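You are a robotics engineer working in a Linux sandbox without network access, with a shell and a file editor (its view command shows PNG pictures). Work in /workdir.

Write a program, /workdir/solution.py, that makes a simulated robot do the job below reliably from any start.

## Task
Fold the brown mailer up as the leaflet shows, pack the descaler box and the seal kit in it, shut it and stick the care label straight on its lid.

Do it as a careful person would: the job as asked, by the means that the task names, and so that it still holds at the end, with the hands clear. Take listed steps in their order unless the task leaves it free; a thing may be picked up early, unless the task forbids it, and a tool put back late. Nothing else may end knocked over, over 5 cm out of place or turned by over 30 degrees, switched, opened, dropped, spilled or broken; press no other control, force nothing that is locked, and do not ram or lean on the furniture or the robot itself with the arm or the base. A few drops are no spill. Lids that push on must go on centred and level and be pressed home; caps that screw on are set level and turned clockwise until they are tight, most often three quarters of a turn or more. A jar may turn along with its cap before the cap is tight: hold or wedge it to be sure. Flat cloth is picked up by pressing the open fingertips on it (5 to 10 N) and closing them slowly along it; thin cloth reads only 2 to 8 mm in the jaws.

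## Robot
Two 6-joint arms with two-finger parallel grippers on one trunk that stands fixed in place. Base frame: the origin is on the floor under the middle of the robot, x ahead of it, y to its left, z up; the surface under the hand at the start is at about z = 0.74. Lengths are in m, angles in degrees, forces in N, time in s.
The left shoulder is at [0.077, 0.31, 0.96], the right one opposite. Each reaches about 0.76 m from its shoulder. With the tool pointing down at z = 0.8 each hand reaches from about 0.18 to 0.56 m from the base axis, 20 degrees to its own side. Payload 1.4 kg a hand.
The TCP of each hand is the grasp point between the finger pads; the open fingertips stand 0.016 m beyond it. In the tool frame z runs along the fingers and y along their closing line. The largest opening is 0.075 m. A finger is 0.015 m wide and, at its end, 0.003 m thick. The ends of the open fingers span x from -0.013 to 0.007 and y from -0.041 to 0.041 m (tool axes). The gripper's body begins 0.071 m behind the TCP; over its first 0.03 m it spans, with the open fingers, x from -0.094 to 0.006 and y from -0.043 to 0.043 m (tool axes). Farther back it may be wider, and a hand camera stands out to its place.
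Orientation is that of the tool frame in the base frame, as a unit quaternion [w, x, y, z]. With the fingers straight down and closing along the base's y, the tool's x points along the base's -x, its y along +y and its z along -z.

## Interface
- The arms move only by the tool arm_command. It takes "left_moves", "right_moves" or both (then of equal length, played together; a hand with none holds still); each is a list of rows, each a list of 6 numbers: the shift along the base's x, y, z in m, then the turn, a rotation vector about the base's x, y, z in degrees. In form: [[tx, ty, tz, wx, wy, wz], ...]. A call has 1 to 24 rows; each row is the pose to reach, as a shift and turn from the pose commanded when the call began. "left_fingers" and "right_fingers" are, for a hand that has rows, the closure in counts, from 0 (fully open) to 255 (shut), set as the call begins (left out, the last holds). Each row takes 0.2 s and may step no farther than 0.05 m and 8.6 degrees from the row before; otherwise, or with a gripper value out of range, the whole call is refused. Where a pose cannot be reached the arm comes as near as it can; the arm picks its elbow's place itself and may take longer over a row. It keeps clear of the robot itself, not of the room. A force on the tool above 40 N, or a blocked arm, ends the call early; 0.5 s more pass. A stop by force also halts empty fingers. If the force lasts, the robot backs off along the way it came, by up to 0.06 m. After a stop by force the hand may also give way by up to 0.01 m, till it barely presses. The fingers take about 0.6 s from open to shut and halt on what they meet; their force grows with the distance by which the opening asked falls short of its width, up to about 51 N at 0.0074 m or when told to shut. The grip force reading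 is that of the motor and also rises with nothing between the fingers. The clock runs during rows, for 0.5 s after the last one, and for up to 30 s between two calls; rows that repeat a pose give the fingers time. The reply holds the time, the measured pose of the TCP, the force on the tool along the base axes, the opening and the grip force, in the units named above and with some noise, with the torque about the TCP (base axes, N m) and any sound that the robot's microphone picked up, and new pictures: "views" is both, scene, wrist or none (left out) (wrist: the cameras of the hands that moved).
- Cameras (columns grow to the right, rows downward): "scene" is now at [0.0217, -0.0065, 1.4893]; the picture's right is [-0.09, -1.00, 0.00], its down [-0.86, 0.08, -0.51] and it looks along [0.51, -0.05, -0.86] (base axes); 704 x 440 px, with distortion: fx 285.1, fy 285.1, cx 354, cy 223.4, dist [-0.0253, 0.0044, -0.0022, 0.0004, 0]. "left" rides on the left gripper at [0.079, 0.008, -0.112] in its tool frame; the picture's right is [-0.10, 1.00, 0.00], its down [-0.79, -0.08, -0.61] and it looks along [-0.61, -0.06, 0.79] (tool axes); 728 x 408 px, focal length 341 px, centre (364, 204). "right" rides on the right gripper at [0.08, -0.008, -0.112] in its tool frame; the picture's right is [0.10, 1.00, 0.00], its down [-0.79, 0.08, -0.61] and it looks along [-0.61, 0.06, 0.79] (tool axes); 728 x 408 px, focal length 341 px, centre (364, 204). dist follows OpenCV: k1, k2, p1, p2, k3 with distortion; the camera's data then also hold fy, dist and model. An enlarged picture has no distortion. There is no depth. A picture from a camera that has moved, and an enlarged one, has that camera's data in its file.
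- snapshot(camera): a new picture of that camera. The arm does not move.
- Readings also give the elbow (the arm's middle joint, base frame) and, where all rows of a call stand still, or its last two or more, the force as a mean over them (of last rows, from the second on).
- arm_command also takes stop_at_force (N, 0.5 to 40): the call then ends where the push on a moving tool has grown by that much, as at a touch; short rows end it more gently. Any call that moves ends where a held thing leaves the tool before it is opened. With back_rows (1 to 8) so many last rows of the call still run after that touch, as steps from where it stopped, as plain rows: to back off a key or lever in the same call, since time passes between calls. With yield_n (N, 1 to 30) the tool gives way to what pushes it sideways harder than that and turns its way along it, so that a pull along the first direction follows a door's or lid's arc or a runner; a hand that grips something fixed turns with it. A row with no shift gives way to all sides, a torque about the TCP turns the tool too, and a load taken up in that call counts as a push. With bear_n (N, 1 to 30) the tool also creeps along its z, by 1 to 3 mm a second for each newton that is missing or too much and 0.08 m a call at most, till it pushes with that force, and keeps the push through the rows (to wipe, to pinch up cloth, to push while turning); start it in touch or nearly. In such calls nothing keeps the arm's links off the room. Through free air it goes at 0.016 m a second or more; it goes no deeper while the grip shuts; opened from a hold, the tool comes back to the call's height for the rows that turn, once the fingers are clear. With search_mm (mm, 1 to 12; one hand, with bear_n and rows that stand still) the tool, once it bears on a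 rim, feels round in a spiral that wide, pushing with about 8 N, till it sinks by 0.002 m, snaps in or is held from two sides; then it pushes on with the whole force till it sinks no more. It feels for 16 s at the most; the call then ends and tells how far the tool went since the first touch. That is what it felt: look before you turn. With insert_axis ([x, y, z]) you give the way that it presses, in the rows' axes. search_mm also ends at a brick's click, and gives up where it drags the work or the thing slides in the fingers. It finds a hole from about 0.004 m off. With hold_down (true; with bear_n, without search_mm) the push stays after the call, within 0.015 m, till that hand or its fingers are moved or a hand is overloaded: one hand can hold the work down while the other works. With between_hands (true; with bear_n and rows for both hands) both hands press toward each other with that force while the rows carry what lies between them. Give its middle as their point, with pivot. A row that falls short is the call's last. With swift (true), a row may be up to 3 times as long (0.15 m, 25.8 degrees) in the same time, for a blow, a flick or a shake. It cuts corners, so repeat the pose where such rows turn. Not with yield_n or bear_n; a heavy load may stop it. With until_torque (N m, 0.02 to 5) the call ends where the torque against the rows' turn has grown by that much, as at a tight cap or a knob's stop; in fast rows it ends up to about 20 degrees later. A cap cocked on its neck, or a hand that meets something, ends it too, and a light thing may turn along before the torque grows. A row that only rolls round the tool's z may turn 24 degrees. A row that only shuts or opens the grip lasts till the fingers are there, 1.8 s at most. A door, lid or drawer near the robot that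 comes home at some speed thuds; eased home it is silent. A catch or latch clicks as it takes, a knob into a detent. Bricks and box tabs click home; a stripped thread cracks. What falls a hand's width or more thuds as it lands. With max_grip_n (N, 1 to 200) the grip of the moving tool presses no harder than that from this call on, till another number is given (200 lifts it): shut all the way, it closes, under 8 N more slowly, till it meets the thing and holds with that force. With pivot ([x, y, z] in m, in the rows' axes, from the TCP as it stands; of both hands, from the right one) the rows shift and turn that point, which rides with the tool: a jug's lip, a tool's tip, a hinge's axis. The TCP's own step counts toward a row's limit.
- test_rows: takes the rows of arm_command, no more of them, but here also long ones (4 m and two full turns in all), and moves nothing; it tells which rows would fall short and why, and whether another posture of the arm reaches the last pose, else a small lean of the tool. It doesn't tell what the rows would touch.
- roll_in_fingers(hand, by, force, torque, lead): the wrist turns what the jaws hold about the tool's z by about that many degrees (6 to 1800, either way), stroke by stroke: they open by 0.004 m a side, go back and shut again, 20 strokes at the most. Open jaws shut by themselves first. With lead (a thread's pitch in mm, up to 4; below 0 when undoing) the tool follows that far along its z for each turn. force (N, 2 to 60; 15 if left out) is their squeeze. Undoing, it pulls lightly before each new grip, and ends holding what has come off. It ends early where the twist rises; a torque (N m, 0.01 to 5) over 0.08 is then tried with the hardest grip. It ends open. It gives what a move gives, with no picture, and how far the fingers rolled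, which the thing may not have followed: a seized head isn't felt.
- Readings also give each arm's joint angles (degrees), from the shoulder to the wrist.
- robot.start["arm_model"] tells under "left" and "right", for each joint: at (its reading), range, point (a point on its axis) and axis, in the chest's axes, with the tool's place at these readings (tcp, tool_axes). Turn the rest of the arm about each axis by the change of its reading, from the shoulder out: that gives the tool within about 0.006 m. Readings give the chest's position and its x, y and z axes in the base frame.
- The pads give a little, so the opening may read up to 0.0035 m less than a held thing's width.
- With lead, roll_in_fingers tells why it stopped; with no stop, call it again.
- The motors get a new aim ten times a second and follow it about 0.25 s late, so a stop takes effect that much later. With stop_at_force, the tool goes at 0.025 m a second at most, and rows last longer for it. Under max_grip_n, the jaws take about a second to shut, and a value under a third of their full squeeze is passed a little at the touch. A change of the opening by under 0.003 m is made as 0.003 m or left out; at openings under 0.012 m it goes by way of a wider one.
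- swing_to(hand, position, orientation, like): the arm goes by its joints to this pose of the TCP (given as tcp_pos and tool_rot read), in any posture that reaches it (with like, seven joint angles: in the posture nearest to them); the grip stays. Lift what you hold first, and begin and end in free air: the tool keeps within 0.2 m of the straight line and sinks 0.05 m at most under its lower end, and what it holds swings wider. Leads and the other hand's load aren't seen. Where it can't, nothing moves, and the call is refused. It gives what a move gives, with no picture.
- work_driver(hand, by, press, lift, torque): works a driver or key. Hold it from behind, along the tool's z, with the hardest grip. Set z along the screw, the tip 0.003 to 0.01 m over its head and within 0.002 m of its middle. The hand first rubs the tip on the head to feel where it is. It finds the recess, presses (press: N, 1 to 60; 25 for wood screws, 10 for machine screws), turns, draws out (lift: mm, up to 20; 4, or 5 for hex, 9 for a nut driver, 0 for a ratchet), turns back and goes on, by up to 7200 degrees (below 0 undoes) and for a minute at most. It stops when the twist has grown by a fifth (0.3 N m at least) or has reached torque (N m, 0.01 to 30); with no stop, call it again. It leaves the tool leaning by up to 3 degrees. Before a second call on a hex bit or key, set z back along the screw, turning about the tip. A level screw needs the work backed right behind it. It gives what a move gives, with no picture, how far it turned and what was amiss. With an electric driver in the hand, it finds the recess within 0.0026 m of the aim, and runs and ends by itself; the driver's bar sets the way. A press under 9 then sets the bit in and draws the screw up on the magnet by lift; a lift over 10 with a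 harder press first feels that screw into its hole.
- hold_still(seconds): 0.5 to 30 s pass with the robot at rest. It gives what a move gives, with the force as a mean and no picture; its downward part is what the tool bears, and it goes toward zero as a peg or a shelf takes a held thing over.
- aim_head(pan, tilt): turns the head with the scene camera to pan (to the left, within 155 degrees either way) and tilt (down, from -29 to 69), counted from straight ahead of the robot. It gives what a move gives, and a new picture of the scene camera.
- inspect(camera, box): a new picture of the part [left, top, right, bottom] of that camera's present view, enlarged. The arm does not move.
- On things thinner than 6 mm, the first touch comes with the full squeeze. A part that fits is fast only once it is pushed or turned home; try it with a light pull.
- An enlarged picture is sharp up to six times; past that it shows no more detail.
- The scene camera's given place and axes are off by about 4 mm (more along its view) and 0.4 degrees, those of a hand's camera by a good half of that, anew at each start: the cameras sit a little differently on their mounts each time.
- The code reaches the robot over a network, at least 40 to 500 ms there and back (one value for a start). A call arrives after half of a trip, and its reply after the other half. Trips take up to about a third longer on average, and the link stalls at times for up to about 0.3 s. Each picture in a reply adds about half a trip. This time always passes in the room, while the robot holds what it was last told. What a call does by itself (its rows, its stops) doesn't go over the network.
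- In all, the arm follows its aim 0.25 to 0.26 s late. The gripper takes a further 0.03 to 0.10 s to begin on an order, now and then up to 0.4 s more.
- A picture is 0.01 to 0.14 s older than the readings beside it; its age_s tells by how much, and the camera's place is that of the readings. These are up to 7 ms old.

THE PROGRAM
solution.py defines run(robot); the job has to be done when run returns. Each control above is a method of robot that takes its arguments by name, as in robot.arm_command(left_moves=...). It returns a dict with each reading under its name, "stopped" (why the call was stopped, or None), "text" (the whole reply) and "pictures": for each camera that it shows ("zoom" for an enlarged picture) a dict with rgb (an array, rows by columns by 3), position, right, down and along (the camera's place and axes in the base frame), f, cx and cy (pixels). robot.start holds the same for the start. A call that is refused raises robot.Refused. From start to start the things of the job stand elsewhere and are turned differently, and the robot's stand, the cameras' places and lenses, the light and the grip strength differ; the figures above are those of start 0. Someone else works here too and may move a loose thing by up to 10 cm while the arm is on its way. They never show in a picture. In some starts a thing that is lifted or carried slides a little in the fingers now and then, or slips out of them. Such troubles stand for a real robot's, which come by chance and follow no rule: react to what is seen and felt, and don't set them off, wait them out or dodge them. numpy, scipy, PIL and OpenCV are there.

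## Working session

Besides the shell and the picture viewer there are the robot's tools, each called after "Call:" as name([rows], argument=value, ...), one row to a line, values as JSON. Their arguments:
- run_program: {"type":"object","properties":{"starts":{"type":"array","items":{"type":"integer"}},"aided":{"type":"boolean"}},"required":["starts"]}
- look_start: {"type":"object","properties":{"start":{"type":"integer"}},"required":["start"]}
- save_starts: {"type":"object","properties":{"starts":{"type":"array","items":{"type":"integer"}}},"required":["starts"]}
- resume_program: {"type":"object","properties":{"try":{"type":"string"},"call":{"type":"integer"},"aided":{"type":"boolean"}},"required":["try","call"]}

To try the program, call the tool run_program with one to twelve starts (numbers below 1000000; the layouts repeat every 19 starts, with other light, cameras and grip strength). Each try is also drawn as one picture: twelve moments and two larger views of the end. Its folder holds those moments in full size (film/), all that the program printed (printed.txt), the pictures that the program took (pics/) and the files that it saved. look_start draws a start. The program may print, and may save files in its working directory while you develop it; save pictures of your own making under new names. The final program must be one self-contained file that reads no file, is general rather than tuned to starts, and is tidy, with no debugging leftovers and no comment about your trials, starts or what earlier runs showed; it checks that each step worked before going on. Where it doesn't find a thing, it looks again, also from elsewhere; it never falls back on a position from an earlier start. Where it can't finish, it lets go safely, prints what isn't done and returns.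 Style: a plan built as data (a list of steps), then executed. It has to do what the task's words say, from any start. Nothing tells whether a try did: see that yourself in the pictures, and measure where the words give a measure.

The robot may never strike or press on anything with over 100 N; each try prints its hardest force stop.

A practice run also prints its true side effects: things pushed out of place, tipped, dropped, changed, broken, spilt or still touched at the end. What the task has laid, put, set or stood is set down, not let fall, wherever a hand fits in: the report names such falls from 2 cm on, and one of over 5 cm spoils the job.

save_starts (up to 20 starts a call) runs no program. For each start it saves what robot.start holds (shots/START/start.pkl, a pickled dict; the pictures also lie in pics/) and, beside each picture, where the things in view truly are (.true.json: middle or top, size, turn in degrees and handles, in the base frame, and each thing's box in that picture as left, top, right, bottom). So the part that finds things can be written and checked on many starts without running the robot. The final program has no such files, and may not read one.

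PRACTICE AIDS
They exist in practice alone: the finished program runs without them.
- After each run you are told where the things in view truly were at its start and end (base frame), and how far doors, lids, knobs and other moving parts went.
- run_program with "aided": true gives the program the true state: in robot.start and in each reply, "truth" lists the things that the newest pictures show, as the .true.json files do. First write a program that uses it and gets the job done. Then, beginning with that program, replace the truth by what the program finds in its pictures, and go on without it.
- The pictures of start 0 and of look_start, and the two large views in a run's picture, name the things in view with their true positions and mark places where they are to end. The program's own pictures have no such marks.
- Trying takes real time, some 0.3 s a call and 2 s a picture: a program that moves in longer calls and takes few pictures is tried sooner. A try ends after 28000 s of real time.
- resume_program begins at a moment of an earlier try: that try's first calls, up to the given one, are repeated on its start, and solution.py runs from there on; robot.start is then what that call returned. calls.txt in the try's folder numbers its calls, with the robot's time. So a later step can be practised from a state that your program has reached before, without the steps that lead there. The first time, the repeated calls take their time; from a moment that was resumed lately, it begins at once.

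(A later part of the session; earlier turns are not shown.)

```bash
cd /workdir && cat src/f_room.py
```

```text
# ---------------------------------------------------------------- room to work

MAP_X, MAP_Y, CELL = np.arange(100, 900, 4), np.arange(-700, 700, 4), 4
TRUNK_FRONT, TRUNK_TOP = 172, 105
GRIPPER = FINGERTIP + vec(*[(x, way * half, -back) for way in (1, -1) for x, half, back in (
    (0, 3, 0), (-20, 6, 16), (-45, 14, 46), (-75, 21, 64), (7, 23, 71), (-94, 43, 80), (-45, 43, 87), (7, 43, 87),
    (-94, 43, 117), (7, 43, 117), (58, 25, 107), (100, 25, 107), (100, 25, 150))])
BLANK_RIM = np.vstack([edge_blends([BLANK], 9)[0] @ BLANK, BLANK])
LID_UP_RIM = BLANK_RIM[BLANK_RIM[:, 1] < 50]
TRAY_RIM = grid(np.linspace(-81, 81, 7), [-47, 47], [0])
Poses = namedtuple("Poses", "tcp tool force point")
Stage = namedtuple("Stage", "rim poses")


def signed_distance(mask):
    """Distance to a region of the map, below zero inside it."""
    return CELL * (distance_transform_edt(~mask) - distance_transform_edt(mask))


def strain(margins):
    """Grows steeply as margins, in mm, run out."""
    margins = np.asarray(margins)
    return np.where(margins > 0, np.exp(-np.abs(margins) / 8), 1 - margins / 4).sum()


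def poses_of(moves, side):
    """The waypoints of one hand in these moves."""
    ways = [way for each in moves for way in each.ways.get(side, []) if isinstance(way, Way)]
    at, tool, force, point = map(np.array, zip(*(for_hand(way, side) for way in ways)))
    return Poses(at - apply(tool, point), tool, force, point)


class Room:
    """Where the table ends and where things stand on it."""

    def __init__(self, view, table, mailer, goods, label):
        seen, cells = hues(view, table), grid(MAP_X, MAP_Y, [0])

        def on_map(mask):
            return np.uint8(view.sample(np.float32(mask), view.project(cells)) > .5).reshape(len(MAP_X), len(MAP_Y))

        def near(frame, half_length, half_width):
            return (np.abs(frame.into(cells)[:, :2]) < (half_length, half_width)).all(1).reshape(bare.shape)

        bare = on_map(bare_table(seen))
        top = np.maximum.accumulate(outline(bare)) > 0
        self.to_edge = signed_distance(~top)
        things = (self.to_edge > 8) & (bare == 0) & (cv2.dilate(on_map(cover(view, mailer)), np.ones((3, 3))) == 0)
        things = cv2.morphologyEx(np.uint8(things), cv2.MORPH_OPEN, np.ones((3, 3))) > 0
        if label:
            things |= near(label, LABEL.length / 2, LABEL.width / 2)
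        low = np.any([near(frame, 70, 60) for frame in goods] + [np.zeros_like(things)], 0)
        self.to_board, self.to_tall_things = signed_distance(things & low), signed_distance(things & ~low)
        self.board_shift = np.zeros(3)

    def with_board_shifted(self, shift):
        room = copy(self)
        room.board_shift = shift
        return room

    @staticmethod
    def read(distances, points):
        cells = (points[..., :2] - (MAP_X[0], MAP_Y[0])) / CELL
        return map_coordinates(distances, np.moveaxis(cells, -1, 0), order=1, mode="nearest")

    def to_things(self, points):
        return np.minimum(self.read(self.to_tall_things, points), self.read(self.to_board, points - self.board_shift))

    def on_table(self, points):
        return self.read(self.to_edge, points) > 3

    def hand_margins(self, arm, poses, frame):
        """What these poses leave to the joints' limits, the trunk, low things and tall things."""
        tcp, tool = frame.out(poses.tcp), frame.axes @ poses.tool
        joints = arm.joints_for(tcp, tool)
        # The robot keeps clear of its trunk by where the hand is sent to, so the first newtons of each push have to fit in.
        force = poses.force * FULL_PUSH / np.maximum(np.linalg.norm(poses.force, axis=1, keepdims=True), FULL_PUSH)
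        sent = arm.forward(joints + arm.give(joints, force @ frame.axes.T, poses.point))
        body, read_body = (at[:, None] + GRIPPER @ axes.transpose(0, 2, 1) for at, axes in ((tcp, tool), sent))
        read_body = np.where(np.isnan(read_body), body, read_body)
        body[:, :2] += apply(tool, poses.point - FINGERTIP)[:, None]
        height = body[..., 2]
        return vec(arm.margin(joints).min(),
                   np.maximum(read_body[..., 0] - TRUNK_FRONT, read_body[..., 2] - TRUNK_TOP).min(),
                   np.maximum(self.to_things(body) - 6, height - 30).min(),
                   np.maximum(self.read(self.to_tall_things, body) - 8, height - 80).min())

    def front_overhang(self, frame):
        """How far the front wall's edge stands out over the table's, where it is lifted."""
        return -self.read(self.to_edge, frame.out([FRONT_FLAP.pad(0, 0).at]))[0]

    def mailer_margins(self, rim, frame):
        overhang = self.front_overhang(frame)
        # The card may get wedged under a leaning thing, whose foot lies nearer than it looks.
        return vec(min(self.to_things(frame.out(rim)).min() - 8, self.read(self.to_tall_things, frame.out(rim)).min() - 18),
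                   self.read(self.to_edge, frame.out(vec((-205, -25, 0), (205, -25, 0), (-80, -46, 0), (80, -46, 0)))).min(),
                   max(-overhang - 6, overhang - 8))

    def hand_strain(self, arms, moves, frame, reaching_for_a_thing=False):
        sides = {side for each in moves for side in each.ways}
        return sum(strain(self.hand_margins(arms[side], poses_of(moves, side), frame)[:2 if reaching_for_a_thing else 4])
                   for side in sides)

    def work_strain(self, arms, stages, frame):
        """The strain of the next stage of the work, and a little of the later ones', for which the mailer can be moved again."""
        strains = [strain(self.mailer_margins(rim, frame)) + sum(strain(self.hand_margins(arms[side], poses[side], frame)) for side in HAND)
                   for rim, poses in stages]
        return strains[0] + np.log1p(strains[1:]).sum() / 2

    def work_place(self, arms, stages, now):
        """Where the mailer should lie for these stages of the work, and the strain that is left there."""
        def score(pose):
            return -self.work_strain(arms, stages, Frame(*pose)) - now.gap_to(Frame(*pose)) / 500

        seeds = sorted(grid([345, 375, 405], np.arange(-120, 81, 40), [-100, -90, -80]), key=score)[-3:]
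        place = Frame(*max((climb(score, seed, (2, 3, 1)) for seed in [now.pose, *seeds]), key=lambda found: found[1])[0])
        return place, self.work_strain(arms, stages, place)

    def edge_to_shove(self, arms, board, blank, stages):
        """The board's edge to push on where the board lies on the blank or crowds these stages of the work, else None."""
        def strain_after(edge):
            shift = -SHOVE * edge.axes @ X
            rim = board.out(grid(np.linspace(-.5, .5, 5) * BOARD.length, np.linspace(-.5, .5, 3) * BOARD.width, [0])) + shift
            return (self.with_board_shifted(shift).work_place(arms, stages, blank)[1] + self.best_shove(arms, edge)[0]
                    + strain([self.read(self.to_tall_things, rim).min(), self.read(self.to_edge, rim).min()]))

        ways = sorted(ways_off_blank(board, blank), key=lambda way: way[1])
        if ways[0][1] > 9:
            return ways[0][0]
        now = self.work_place(arms, stages, blank)[1]
        strains = {edge: strain_after(edge) for edge, distance in ways if distance < SHOVE and now > 1.8}
        return min((edge for edge in strains if strains[edge] < now - .8), key=strains.get, default=None)

    def best_pin(self, arms, side, blank, force):
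        """The way of pressing on the flat blank that leaves a hand the most room; in the frame AHEAD."""
        spots = [spot for spot in blank.out(grid([-110, -35, 35, 110], [0], [0]).tolist() + [(0, 140, 0)]) if self.read(self.to_edge, spot[None]) > 20]
        pins = [pin_down(side, AHEAD.into(spot) * (side, 1, 1), lean, force) for spot in spots for lean in (0, -22)]
        return min(pins, key=lambda moves: self.hand_strain(arms, moves, AHEAD))

    def best_shove(self, arms, edge, height=2):
        shoves = [shove_board(tilt, height) for tilt in (0, 8, -12)]
        return min(((self.hand_strain(arms, moves, edge, True), moves) for moves in shoves), key=lambda each: each[0])

    def slide_path(self, rim, start, goal):
        """Poses close together along which the mailer slides past the things on the table."""
        first, last = (frame.shifted(*BLANK_MIDDLE[:2]).pose for frame in (start, goal))
        shares, knots = np.linspace(0, 1, 25), np.linspace(0, 1, 5)

        def along(vias, end):
            return np.column_stack([np.interp(shares, knots, column) for column in np.vstack([first, vias.reshape(3, 3), end]).T])

        def score(vias, end):
            poses = along(vias, end)
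            rims = poses[:, None] * (1, 1, 0) + (rim - BLANK_MIDDLE) @ turn(Z, poses[:, 2]).transpose(0, 2, 1)
            strains = [strain([things, edge - 70]) for things, edge in
                       zip(self.to_things(rims).min(1), self.read(self.to_edge, poses))]
            steps = np.linalg.norm(np.diff(poses, axis=0) * (1, 1, 2), axis=1)
            return -steps @ (1 + np.convolve(strains, (1, 1), "valid")) - steps @ steps / 20

        turning = wrap(last[2] - first[2])
        ends = [vec(*last[:2], first[2] + each) for each in (turning, turning - 360 * np.sign(turning)) if abs(each) < 260]
        vias, _, end = max(((*climb(lambda vias: score(vias, end), np.linspace(first, end, 5)[1:4].ravel(), (3, 3, 2) * 3), end)
                            for end in ends), key=lambda found: found[1])
        return [Frame(*pose).shifted(*-BLANK_MIDDLE[:2]) for pose in along(vias, end)]

    def best_stroke(self, arms, path, flat):
        """The way of dragging the mailer along a path that leaves the hands the most room."""
        def stroke_strain(spots, leans):
            tracks = np.array([frame.out(spots) for frame in path])
            margins = [(tracks[:, 1, 1] - tracks[:, 0, 1]).min() - 150, self.read(self.to_edge, tracks).min() - 10]
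            moves = dragging(path, spots, leans, tilt)
            hands = [self.hand_margins(arms[side], poses_of(moves, side), AHEAD) for side in HAND]
            return strain(np.concatenate([margins, *hands])) - sum(leans) / 500 - np.ptp(tracks[len(path) // 2, :, 1]) / 1000

        pairs = ((110, 0), (-110, 0)), ((0, -70), (0, 160)), ((110, -10), (-50, 140)), ((-110, -10), (50, 140))
        pairs, tilt = (pairs, 10) if flat else ([((126, 0), (-126, 0))], 30)
        choices = [(vec((*pair[way], 2.5), (*pair[1 - way], 2.5)), leans) for pair in pairs for way in (0, 1)
                   for leans in ((0, 0), (0, -22), (-22, 0), (-22, -22))]
        return dragging(path, *min(choices, key=lambda choice: stroke_strain(*choice)), tilt)

    def free_spot(self, arms, mailer, lean):
        """A bare place left of the mailer where goods can be set down and taken again by a hand that leans well over."""
        def spot_strain(spot):
            rim = spot.out(grid([-45, 0, 45], [-45, 0, 45], [0]))
            margins = self.to_things(rim).min(), self.read(self.to_edge, rim).min(), -mailer.into(rim)[:, 0].max() - 130
            return strain(margins) + self.hand_strain(arms, take_goods(LEFT, 0, lean) + take_goods(LEFT, 0, -33), spot)

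        return min((Frame(x, y, -90) for x, y in grid(np.arange(280, 560, 20), np.arange(60, 460, 20))), key=spot_strain)

    def label_grip_and_place(self, arms, label, now):
        """The grip on the label and the place of the shut mailer that leave the hands the most room."""
        def peel_strain(grip):
            moves = grip.approach(FEEDER.height * Z) + grip.peel(FEEDER.height * Z)
            return self.hand_strain(arms, moves, label, True) + grip.slope / 20 + abs(grip.swing) / 80

        def best_place(grip):
            moves = grip.lay(LABEL_ON_LID) + press_label(LEFT, LABEL_ON_LID)
            poses = {side: poses_of(moves, side) for side in HAND}

            def score(pose):
                goal = Frame(*pose)
                rim = goal.out(TRAY_RIM)
                margins = [self.hand_margins(arms[side], poses[side], goal) for side in HAND]
                margins.append([self.to_things(rim).min() - 10, self.read(self.to_edge, rim).min() - 10])
                return -strain(np.concatenate(margins)) - self.hand_strain(arms, carrying(now, goal), now) - now.gap_to(goal) / 500

            pose, top = climb(score, now.pose + (25, 0, 20), (4, 4, 2))
            return top - peel_strain(grip), grip, Frame(*pose)

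        grips = [min((LabelGrip(swing, slope) for slope in (16, 22, 28, 34, 40, 46)), key=peel_strain) for swing in (-15, 0, 15, 28)]
        return max(map(best_place, grips), key=lambda found: found[0])[1:]


def board_under(goods):
    """The board, while the goods still lie side by side on it."""
    first, second = (frame.origin for frame in goods)
    return abs(np.linalg.norm(second - first) - BOARD.length / 2) < 20 and Frame(*(first + second)[:2] / 2, heading(second - first))


def ways_off_blank(board, blank):
    """Yields each edge of the board, and how far the board has to be pushed by it to be clear of the blank."""
    for quarter, (length, width) in enumerate([BOARD[:2], BOARD[1::-1]] * 2):
        edge = board.shifted(0, 0, 90 * quarter).shifted(length / 2, 0)
        rim = edge.into(blank.out(BLANK_RIM))
        yield edge, 7 - rim[np.abs(rim[:, 1]) < width / 2 + 3, 0].min(initial=7)


def dragging(path, spots, leans, tilt):
    """Both hands press on spots of the blank and drag it along a path; in the frame AHEAD."""
    stages = {}
    for side, spot, lean in zip(HAND, spots, leans):
        tool = aim(0, tilt, lean)
        track = np.array([AHEAD.into(frame.out(spot)) for frame in path]) * (side, 1, 1)
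        track += (track - track[0]) * (.05 + 3 / max(np.linalg.norm(track[-1] - track[0]), 6))
        steps = np.gradient(track, axis=0)
        pulls = 3 * steps / max(np.linalg.norm(steps, axis=1).mean(), 10 / len(track)) - 4 * Z
        stages[side] = ([Way(track[0] + 90 * Z, tool)], [Way(track[0] + 6 * Z, tool)], [Way(track[0], tool), Way(track[0], tool, -4 * Z)],
                        [Way(at, tool, pull) for at, pull in zip(track, pulls)] + [Way(track[-1], tool, -Z), 30],
                        [Way(track[-1] + (60, 0, 110), aim(0, 22, lean))])
    return [Move({side: stages[side][k] for side in HAND}, 0, step) for k, step in enumerate((25, 25, 3, 8, 25))]
```

```bash
cd /workdir && cat src/g_job.py
```

```text
# ---------------------------------------------------------------- the job

TRIES = 3
PARKED = Way((470, 270, 190), aim())
TABLE_AREA = grid([190, 780], [-560, 560], [0])
HEAD_AIMS = (0, 60), (-15, 55), (15, 55), (0, 68)
PINKNESS = {"descaler box": -1, "seal kit": 1}
# Postures from which a hand camera looks at the blank: yaw, tilt, lean and the camera's height.
VIEWS = ((0, 15, -10, 240), (60, 35, 5, 220), (20, 0, -25, 200), (100, 10, -25, 210), (-30, 30, 0, 210),
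         (130, 25, 10, 220), (80, -15, 0, 210), (30, -10, 15, 220), (0, 40, -20, 190), (90, 35, -15, 200),
         (-40, 15, -20, 200), (45, 20, -30, 200))


Holder = namedtuple("Holder", "side hold frame")
Grasp = namedtuple("Grasp", "frame bottom lean")


class Job:
    def __init__(self, robot):
        self.rig = Rig(robot)
        self.head = self.scene = self.table = self.room = self.board = self.frame = self.holder = self.stages = self.placed = None
        self.scene_error, self.angles, self.locked = np.zeros(6), {}, set()

    def attempt(self, step):
        """Does a step, and after trouble begins it afresh."""
        for failures in range(TRIES):
            try:
                if failures:
                    self.begin_afresh()
                return step.action(self, *step.arguments)
            except Trouble as trouble:
                if failures == TRIES - 1:
                    raise
                print(f"Trying again to {step.task}, as {trouble}.")

    def begin_afresh(self):
        self.back_off()
        if self.angles:
            self.look()
            self.slide(self.stages)
            self.take_places()
        else:
            self.survey()

    def back_off(self):
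        """The working hands let go and draw back along their fingers, then a holding hand rises, and both are parked."""
        for side in HAND:
            tcp, tool, _ = self.rig.state(side, AHEAD)
            here, back = (Way(*for_hand(Way(tcp + tool @ (FINGERTIP - distance * Z), tool), side)[:2]) for distance in (0, 60))
            if here.at[2] < 190 and not (self.holder and self.holder.side == side):
                with suppress(Trouble):
                    self.rig.play([move(side, [here], min(self.rig.opening(side) + 22, OPEN), wait=2, grip=200)], AHEAD)
                    self.rig.play([move(side, [back], step=10)], AHEAD)
        self.holder = None
        self.park()

    # Looking

    def zoom(self, points):
        pixels, size = self.scene.project(points), self.scene.rgb.shape[1::-1]
        box = np.clip([pixels.min(0) - 6, pixels.max(0) + 6], 0, size).astype(int).ravel().tolist()
        return View.of(self.rig.call("inspect", camera="scene", box=box)["pictures"]["zoom"]).moved(self.scene_error)

    def close_up(self, frame, *angle_sets):
        corners = np.vstack([face for angles in angle_sets for face in mailer_faces(frame, angles)])
        return self.zoom(np.vstack([corners + shift for shift in grid([-15, 15], [-15, 15], [0])]))

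    def park(self, *sides):
        for side in sides or HAND:
            tcp, tool, _ = self.rig.state(side, AHEAD)
            if tcp[2] < 125:
                with suppress(OutOfReach):
                    self.rig.play([move(side, [(tcp + tool @ FINGERTIP)[2], 110])], AHEAD)
            self.rig.travel(side, PARKED, AHEAD)

    def in_the_way(self):
        """Balls that stand for what may hide the card: the arms, and the label once the lid is shut."""
        balls = [ball for side in HAND for ball in self.rig.arms[side].balls(self.rig.read_joints(side))]
        return balls + [(self.frame.out(LABEL_ON_LID + u * X), 34) for u in (-24, 0, 24) if self.angles.get("lid", 0) > 80]

    def look(self, aims=()):
        """Measures where the mailer lies and how the creases stand that were meant to move; seeks it if it has been moved."""
        expected = {**self.angles, **{name: aims[name].usual for name in aims}}
        for _ in range(4):
            before, view = self.frame, self.close_up(self.frame, self.angles, expected)
            setting = self.table, self.room.on_table, self.in_the_way(), before
            self.frame, angles, fill = find_mailer(view, *setting, expected, list(aims), self.locked)
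            if fill < .2:
                self.frame = find_moved_mailer(self.zoom(TABLE_AREA), *setting, self.angles)
            elif self.frame.gap_to(before) < 15:
                self.angles = angles
                return
        raise Trouble("the mailer is not to be seen")

    def aim_head(self, pan, tilt):
        if self.head != (pan, tilt):
            self.head = pan, tilt
            self.scene = View.of(self.rig.call("aim_head", pan=pan, tilt=tilt)["pictures"]["scene"])
            self.table = table_hue(self.scene)

    def survey(self):
        """Finds the blank and everything that stands about it."""
        self.park()
        for head in HEAD_AIMS:
            self.aim_head(*head)
            wide = self.zoom(TABLE_AREA)
            blank = find_blank(wide, self.table)
            if blank.share > .45:
                break
        else:
            raise Trouble("the blank is not to be seen")
        self.frame = blank.frame
        self.map_room(wide)
        self.look()

    def map_room(self, view):
        found = [find_goods_on_table(view, self.table, pinkness) for pinkness in PINKNESS.values()]
        goods, label = [each.frame for each in found if each.share > .42], find_label(view, self.table)
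        self.room = Room(view, self.table, mailer_faces(self.frame, self.angles), goods, label.frame if label.share > .6 else None)

    def seek(self, what, find, least_share):
        """Looks over the table for a thing, and again with the head turned where it is not found."""
        home = self.head
        for head in (home, *HEAD_AIMS):
            self.aim_head(*head)
            found = find(self.zoom(TABLE_AREA))
            if found.share > least_share:
                self.aim_head(*home)
                return found.frame
            self.park()
        raise Trouble(f"the {what} is not to be seen")

    def seek_goods(self, name):
        return self.seek(name, lambda view: find_goods_on_table(view, self.table, PINKNESS[name]), .42)

    def hand_view(self, side):
        return self.rig.arms[side].true_view(self.rig.hand_view(side), self.rig.read_joints(side))

    def true_up_scene_camera(self):
        """The blank's known shape tells how the scene camera is tilted."""
        view = self.close_up(self.frame, {})
        fit = fit_rim(lit_warmth(view), .06, lambda values: (view.moved(values[3:]), mailer_faces(Frame(*values[:3]), {})),
                      np.r_[self.frame.pose, np.zeros(6)], vec(50, 50, 10, 3, 3, 4, .3, .3, .3), (4, 3))
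        self.scene_error = fit.values[3:]
        self.survey()

    def calibrate(self, count):
        """Each hand looks at the blank from several sides and touches it, which shows where the hand truly is."""
        for side in HAND:
            arm = self.rig.arms[side]
            for _ in range(3):
                before, learnt = self.frame, (arm.errors, arm.sightings, arm.touches)
                seen = self.sight_blank(side, count)
                if seen >= count / 2:
                    self.touch_blank(side)
                self.park(side)
                self.look()
                if self.frame.gap_to(before) < 2 and seen >= count / 2:
                    break
                arm.errors, arm.sightings, arm.touches = learnt
                self.survey()
            else:
                raise Trouble(f"the {HAND[side]} hand camera does not show the blank")

    def sight_blank(self, side, count):
        arm, seen = self.rig.arms[side], 0
        middle = AHEAD.into(self.frame.out(BLANK_MIDDLE)) * (side, 1, 1)
        for *posture, height in VIEWS:
            tool = aim(*posture)
            sight_line = tool @ (-.35, 0, .94)
            tip = middle + sight_line * height / sight_line[2] - tool @ (80, 0, -128)
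            ways = [Way(tip + shift, tool) for shift in ((0, 0, 0), (30, -25, 0), (60, -50, 0), (0, 30, 0))]
            ways = [way for way in ways if self.room.hand_margins(arm, poses_of([move(side, [way])], side), AHEAD).min() > 8]
            if ways and seen < count:
                self.rig.travel(side, ways[0], AHEAD)
                seen += arm.sight(self.rig.hand_view(side), self.rig.read_joints(side), mailer_faces(self.frame, {}))
        return seen

    def touch_blank(self, side):
        pin = self.room.best_pin(self.rig.arms, side, self.frame, 7)
        self.rig.go_and_play(pin[:2], AHEAD)
        self.rig.arms[side].touch(self.rig.read_joints(side))
        self.rig.play(pin[2:], AHEAD)

    # Making room

    def shove_board(self, stages):
        """The board with the goods is pushed a little aside where it lies on the blank or crowds the work."""
        def shoved():
            board = board_under([self.seek_goods(name) for name in PINKNESS])
            self.board = self.board or board
            return not board or np.linalg.norm(board.origin - self.board.origin) > SHOVE / 2

        arms = self.rig.arms
        if shoved() or not (edge := self.room.edge_to_shove(arms, self.board, self.frame, stages)):
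            return
        for height in (2, 0):
            pin = self.room.best_pin(arms, RIGHT, self.frame, 15)
            self.rig.go_and_play(pin[:2], AHEAD)
            self.rig.go_and_play(self.room.best_shove(arms, edge, height)[1], edge)
            self.rig.play(pin[2:], AHEAD)
            self.survey()
            if shoved():
                return
        raise Trouble("the board does not give way")

    def slide(self, stages):
        """Slides the mailer to where the hands have room for the next of these stages."""
        self.stages = stages
        for _ in range(3):
            goal, least = self.room.work_place(self.rig.arms, stages, self.frame)

            def good_enough():
                return self.room.work_strain(self.rig.arms, stages, self.frame) < max(1.15 * least + .25, .8) or self.frame.gap_to(goal) < 5

            if good_enough() or self.rolled_walls() == 1:
                break
            self.release()
            for _ in range(10):
                before = self.frame
                self.slide_toward(goal, stages[0].rim)
                if good_enough() or self.frame.gap_to(before) < 2:
                    break
            if self.angles:
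                self.take_places()
            else:
                self.survey()
        self.placed = self.frame

    def slide_toward(self, goal, rim):
        if self.rolled_walls():
            self.rig.go_and_play(carrying(self.frame, goal, -30), self.frame)
            self.frame = goal
        else:
            path = self.room.slide_path(rim, self.frame, goal)
            path = path[:max(2, sum(self.frame.gap_to(frame) < 70 for frame in path))]
            self.rig.go_and_play(self.room.best_stroke(self.rig.arms, path, not self.angles), AHEAD)
            self.frame = path[-1]
        self.look()

    def take_places(self):
        for side in HAND:
            self.rig.travel(side, resting(), self.frame)

    # Folding

    def hold(self, side, hold):
        """Has one hand hold the mailer down, and sets it anew wherever the mailer has shifted."""
        for outward in (0, 1.5, -1):
            if self.frame.gap_to(self.placed) > 20:
                self.slide(self.stages)
            if (self.holder and self.holder[:2] == (side, hold) and self.frame.gap_to(self.holder.frame) < 4
                    and self.rig.height_over_aim(side) > -hold.give):
                return
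            self.release()
            self.rig.play(hold_down(side, hold._replace(at=hold.at + outward * X)), self.frame)
            self.holder = Holder(side, hold, self.frame)
            self.look()

    def lift_holder(self):
        self.rig.play(let_go(*self.holder[:2]), self.holder.frame)
        self.holder = None

    def release(self):
        if self.holder:
            self.lift_holder()
            self.look()

    def fold(self, side, script, hold, aims):
        """One hand works on the card while the other holds it, till its creases stand within their aims."""
        if script is pry_front and self.room.front_overhang(self.frame) > 0:
            script = lift_overhanging_front
        for _ in range(3):
            self.hold(-side, hold)
            self.rig.play(script(side), self.frame)
            self.look(aims)
            amiss = [name for name, aim in aims.items() if not aim.least <= self.angles[name] <= aim.most]
            if not amiss:
                return
        raise Trouble(f"the {amiss[0]} does not stay where it was folded")

    def roll(self, side):
        """Rolls a side wall over the ears until its tab is heard to click home."""
        self.hold(-side, IN_TRAY)
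        clicks = self.rig.clicks
        self.rig.play(roll_side_wall(side), self.frame)
        if self.rig.opening(side) < 4.2:
            self.rig.play(leave_side_wall(side), self.frame)
            raise Trouble("the jaws have not caught the double wall")
        for grip in (10, 15, 15, 22):
            self.rig.play(drag_side_wall(side, grip), self.frame)
            if self.rig.clicks > clicks:
                break
            self.release()
        self.rig.play(leave_side_wall(side), self.frame)
        if self.rig.clicks == clicks:
            raise Trouble("its tab does not click into the floor")
        self.locked.update(["front wall", "back wall"], (part(name, side) for name in SIDE_WALL))
        self.angles = {**self.angles, **dict.fromkeys(self.locked, 90)}
        self.look()

    def rolled_walls(self):
        return sum(part("outer wall", side) in self.locked for side in HAND)

    def shut(self, side):
        """Shuts the lid, and feels by the pressing finger that nothing holds it up."""
        self.hold(-side, ON_WALL_TOP)
        self.rig.play(shut_lid(side), self.frame)
        self.lift_holder()
        for push in (5, 16):
            self.rig.play(press_lid(side, push), self.frame)
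            if shut := self.rig.height_over_aim(side) < 4.5:
                break
        self.rig.play(leave_lid(side), self.frame)
        self.look({"lid": Aim(85, 90, 100), "tuck flap": Aim(72, 90, 200)})
        if not shut or self.angles["lid"] < 83 or self.angles["tuck flap"] < 72:
            raise Trouble("the lid does not stay shut")

    # Packing

    def lies_in_tray(self, name):
        """Where one of the goods lies in the tray, in the mailer's frame, if it does."""
        view = self.close_up(self.frame, self.angles)
        front_wall = dict(zip(PANELS, mailer_faces(self.frame, self.angles)))["front wall"]
        found = find_goods(view, self.table, PINKNESS[name], self.frame.origin + 2 * HALF_CARD * Z, 70,
                           hidden=cv2.dilate(cover(view, [front_wall]), np.ones((7, 7))))
        return self.frame.into(found.frame.origin) if found.share > .25 else None

    def pack(self, name, u):
        self.release()
        for _ in range(5):
            if self.frame.gap_to(self.placed) > 20:
                self.slide(self.stages)
            grasp = self.pick_up(name)
            if not grasp:
                continue
            if grasp.lean > -20:
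                # Only a leaning hand fits in before the lid, so the goods go first to where the hand can lean.
                self.rig.go_and_play(set_goods_down(LEFT, 0, grasp.lean), self.room.free_spot(self.rig.arms, self.frame, grasp.lean))
                continue
            try:
                self.rig.play(bring_goods(LEFT, u), self.frame)
                self.rig.play(put_goods(LEFT, u), self.frame)
            except Trouble:
                self.park(LEFT)
                self.rig.go_and_play(set_goods_down(LEFT, grasp.bottom, grasp.lean), grasp.frame)
                raise
            self.look()
            if self.lies_in_tray(name) is not None:
                return
        raise Trouble(f"the {name} could not be put into the tray")

    def pick_up(self, name):
        """Returns where and how the left hand took one of the goods, if it has got hold of it."""
        def awkwardness(frame, lean):
            return self.room.hand_strain(self.rig.arms, take_goods(LEFT, BOARD.height, lean), frame, True) + lean / 20

        self.park(LEFT)
        goods = self.seek_goods(name)
        frame, lean = min(((goods.shifted(0, 0, way), lean) for way in (90, -90) for lean in (-33, -27, -21, -8, 0, 8)),
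                          key=lambda choice: awkwardness(*choice))
        self.rig.go_and_play([move(LEFT, [over_goods(100, lean), over_goods(45, lean)], 66)], frame)
        found = find_goods(self.hand_view(LEFT), self.table, PINKNESS[name], frame.origin + BOARD.height * Z, 40, 6)
        if found.share < .4 or np.linalg.norm(found.frame.origin - frame.origin) > 25:
            return None
        frame = Frame(*found.frame.origin[:2], frame.yaw + wrap(found.frame.yaw + 90 - frame.yaw, 180))
        bottom = BOARD.height * (found.bottom > 2)
        self.rig.play(take_goods(LEFT, bottom, lean), frame)
        return self.rig.opening(LEFT) > 40 and Grasp(frame, bottom, lean)

    def square_goods(self):
        """Goods that lie close to a side wall would stop the lid's wing."""
        for name in PINKNESS:
            for _ in range(3):
                place = self.lies_in_tray(name)
                if place is None:
                    raise Trouble(f"the {name} is not in the tray")
                if abs(place[0]) < 35:
                    break
                self.rig.play(nudge_goods(LEFT if place[0] > 0 else RIGHT), self.frame)
                self.look()

    # Labelling

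    def stick_label(self):
        self.release()
        for _ in range(4):
            self.park()
            label = self.seek("care label", lambda view: find_label(view, self.table), .65)
            grip, place = self.room.label_grip_and_place(self.rig.arms, label, self.frame)
            if self.frame.gap_to(place) > 8:
                self.rig.go_and_play(carrying(self.frame, place), self.frame)
                self.frame = place
                self.park()
                self.look()
            if self.peel_label(grip, label):
                self.rig.go_and_play(grip.lay(LABEL_ON_LID), self.frame)
                self.park(RIGHT)
                if self.label_on_lid():
                    return
        raise Trouble("the label could not be taken off its feeder")

    def peel_label(self, grip, label):
        self.rig.go_and_play(grip.approach(FEEDER.height * Z), label)
        found = refind_label(self.hand_view(RIGHT), label, FEEDER.height, 5)
        if found.share < .45 or found.frame.gap_to(label) > 20:
            self.rig.play([move(RIGHT, [140])], label)
            return False
        self.rig.play(grip.peel(found.bottom * Z), found.frame)
        left = refind_label(self.hand_view(RIGHT), found.frame, found.bottom, 1)
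        return left.share < .5 or left.frame.gap_to(found.frame) > 10

    def label_on_lid(self):
        """How the label lies on the lid, in the mailer's frame, if it does."""
        self.look()
        found = refind_label(self.close_up(self.frame, self.angles), self.frame.shifted(*LABEL_ON_LID[:2]), LABEL_ON_LID[2], .1)
        return found.share > .4 and Frame(*self.frame.into(found.frame.origin)[:2], found.frame.yaw - self.frame.yaw)

    def press_label(self):
        label = self.label_on_lid()
        if label:
            self.rig.play(press_label(LEFT, label.origin + LABEL_ON_LID[2] * Z), self.frame)
            label = self.label_on_lid()
        if not label or abs(label.yaw) > 6 or (np.abs(label.origin[:2]) > (35, 22)).any():
            raise Trouble("the label does not lie straight on the lid")


SIDE_WALL = ("front ear", "back ear", "outer wall", "wall top", "inner wall")
Step = namedtuple("Step", "task action arguments moves", defaults=((), []))
Aim = namedtuple("Aim", "least usual most")


def folding(task, side, script, hold, aims):
    """A fold by one hand; aims give the least, the usual and the greatest angle for the creases that move."""
    aims = {name if name in PANELS else part(name, side): Aim(*aim) for name, aim in aims.items()}
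    return Step(task, Job.fold, (side, script, hold, aims), script(side) + hold_down(-side, hold))


def rolling(task, side):
    return Step(task, Job.roll, (side,), roll_side_wall(side) + hold_down(-side, IN_TRAY))


def packing(task, name, u):
    return Step(task, Job.pack, (name, u), put_goods(LEFT, u))


def stage(rim, steps):
    """What these steps take up on the table, and every pose that they take the hands through."""
    return Stage(rim, {side: poses_of([each for step in steps for each in step.moves], side) for side in HAND})


ANY = (-90, 0, 200)
RAISING = [
    folding("pry up the left side flap", LEFT, pry_side, ON_FLOOR, {"inner wall": (8, 14, 40)}),
    folding("pry up the right side flap", RIGHT, pry_side, ON_FLOOR, {"inner wall": (8, 14, 40)}),
    folding("pry up the front wall", RIGHT, pry_front, ON_FLOOR, {"front wall": (8, 16, 40)}),
    folding("pry up the right lid wing", RIGHT, pry_wing, ON_FLOOR, {"lid wing": (8, 14, 40)}),
    folding("raise the lid", RIGHT, raise_lid, BEFORE_LID, {"back wall": (10, 34, 60)}),
    folding("fold up the back wall", RIGHT, crease_back_wall, ON_OUTER_WALL,
            {"back wall": (65, 90, 110), "lid": ANY, "lid wing": (-90, 27, 90), "left back ear": (-90, -15, 90), "right back ear": (-90, -15, 90)}),
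    folding("straighten the right lid wing", RIGHT, straighten_wing, ON_OUTER_WALL, {"lid wing": (-25, -8, 8), "back wall": (50, 90, 110), "lid": ANY}),
]
WALLING = [
    folding("fold up the front wall", RIGHT, crease_front_wall, ON_OUTER_WALL, {"front wall": (70, 90, 110), "left front ear": (-90, -20, 90), "right front ear": (-90, -20, 90)}),
    folding("fold in the right back ear", RIGHT, fold_back_ear, ON_OUTER_WALL, {"back ear": (70, 95, 130), "back wall": (50, 78, 110)}),
    folding("fold in the right front ear", RIGHT, fold_front_ear, ON_OUTER_WALL, {"front ear": (70, 95, 130), "front wall": (50, 84, 110)}),
    folding("fold in the left back ear", LEFT, fold_back_ear, ON_OUTER_WALL, {"back ear": (70, 95, 130), "back wall": (50, 78, 110)}),
    folding("fold in the left front ear", LEFT, fold_front_ear, ON_OUTER_WALL, {"front ear": (70, 95, 130), "front wall": (50, 84, 110)}),
    folding("set the back wall upright", LEFT, right_back_wall, ON_OUTER_WALL, {"back wall": (50, 87, 110), "lid": ANY}),
    rolling("roll the left side wall", LEFT),
    rolling("roll the right side wall", RIGHT),
]
CLOSING = [
    packing("pack the descaler box", "descaler box", -28),
    packing("pack the seal kit", "seal kit", 28),
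    Step("square the goods in the tray", Job.square_goods),
    folding("turn the left lid wing forward", LEFT, start_wing, ON_WALL_TOP, {"lid wing": (22, 54, 125), "lid": ANY}),
    folding("fold in the left lid wing", LEFT, fold_wing, ON_WALL_TOP, {"lid wing": (80, 97, 125), "lid": ANY}),
    folding("turn the right lid wing forward", RIGHT, start_wing, ON_WALL_TOP, {"lid wing": (22, 54, 125), "lid": ANY}),
    folding("fold in the right lid wing", RIGHT, fold_wing, ON_WALL_TOP, {"lid wing": (80, 97, 125), "lid": ANY}),
    folding("crease the tuck flap", RIGHT, crease_tuck_flap, ON_WALL_TOP, {"tuck flap": (20, 44, 90), "lid": ANY}),
    Step("shut the lid", Job.shut, (RIGHT,), shut_lid(RIGHT) + press_lid(RIGHT, 0) + leave_lid(RIGHT) + hold_down(LEFT, ON_WALL_TOP)),
]
STAGES = [stage(BLANK_RIM, RAISING), stage(LID_UP_RIM, WALLING), stage(TRAY_RIM, CLOSING)]
PLAN = [
    Step("find the blank", Job.survey),
    Step("true up the scene camera", Job.true_up_scene_camera),
    Step("measure the arms roughly", Job.calibrate, (4,)),
    Step("clear the board out of the way", Job.shove_board, (STAGES[1:2],)),
    Step("slide the blank to where both hands reach it", Job.slide, (STAGES,)),
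    Step("measure the arms", Job.calibrate, (8,)),
    Step("bring the hands to the blank", Job.take_places),
    *RAISING,
    Step("make room for folding the walls", Job.slide, (STAGES[1:],)),
    *WALLING,
    Step("make room for packing and shutting", Job.slide, (STAGES[2:],)),
    *CLOSING,
    Step("stick the label on the lid", Job.stick_label),
    Step("press the label on", Job.press_label),
    Step("take the hands away", Job.park),
]


def run(robot):
    job = Job(robot)
    for number, step in enumerate(PLAN):
        try:
            job.attempt(step)
        except (Trouble, ValueError, cv2.error) as trouble:
            with suppress(Trouble):
                job.back_off()
            print(f"Stopped, as {trouble}. Not done: {'; '.join(step.task for step in PLAN[number:])}.")
            return
    print("The mailer is folded, packed, shut and labelled.")
```

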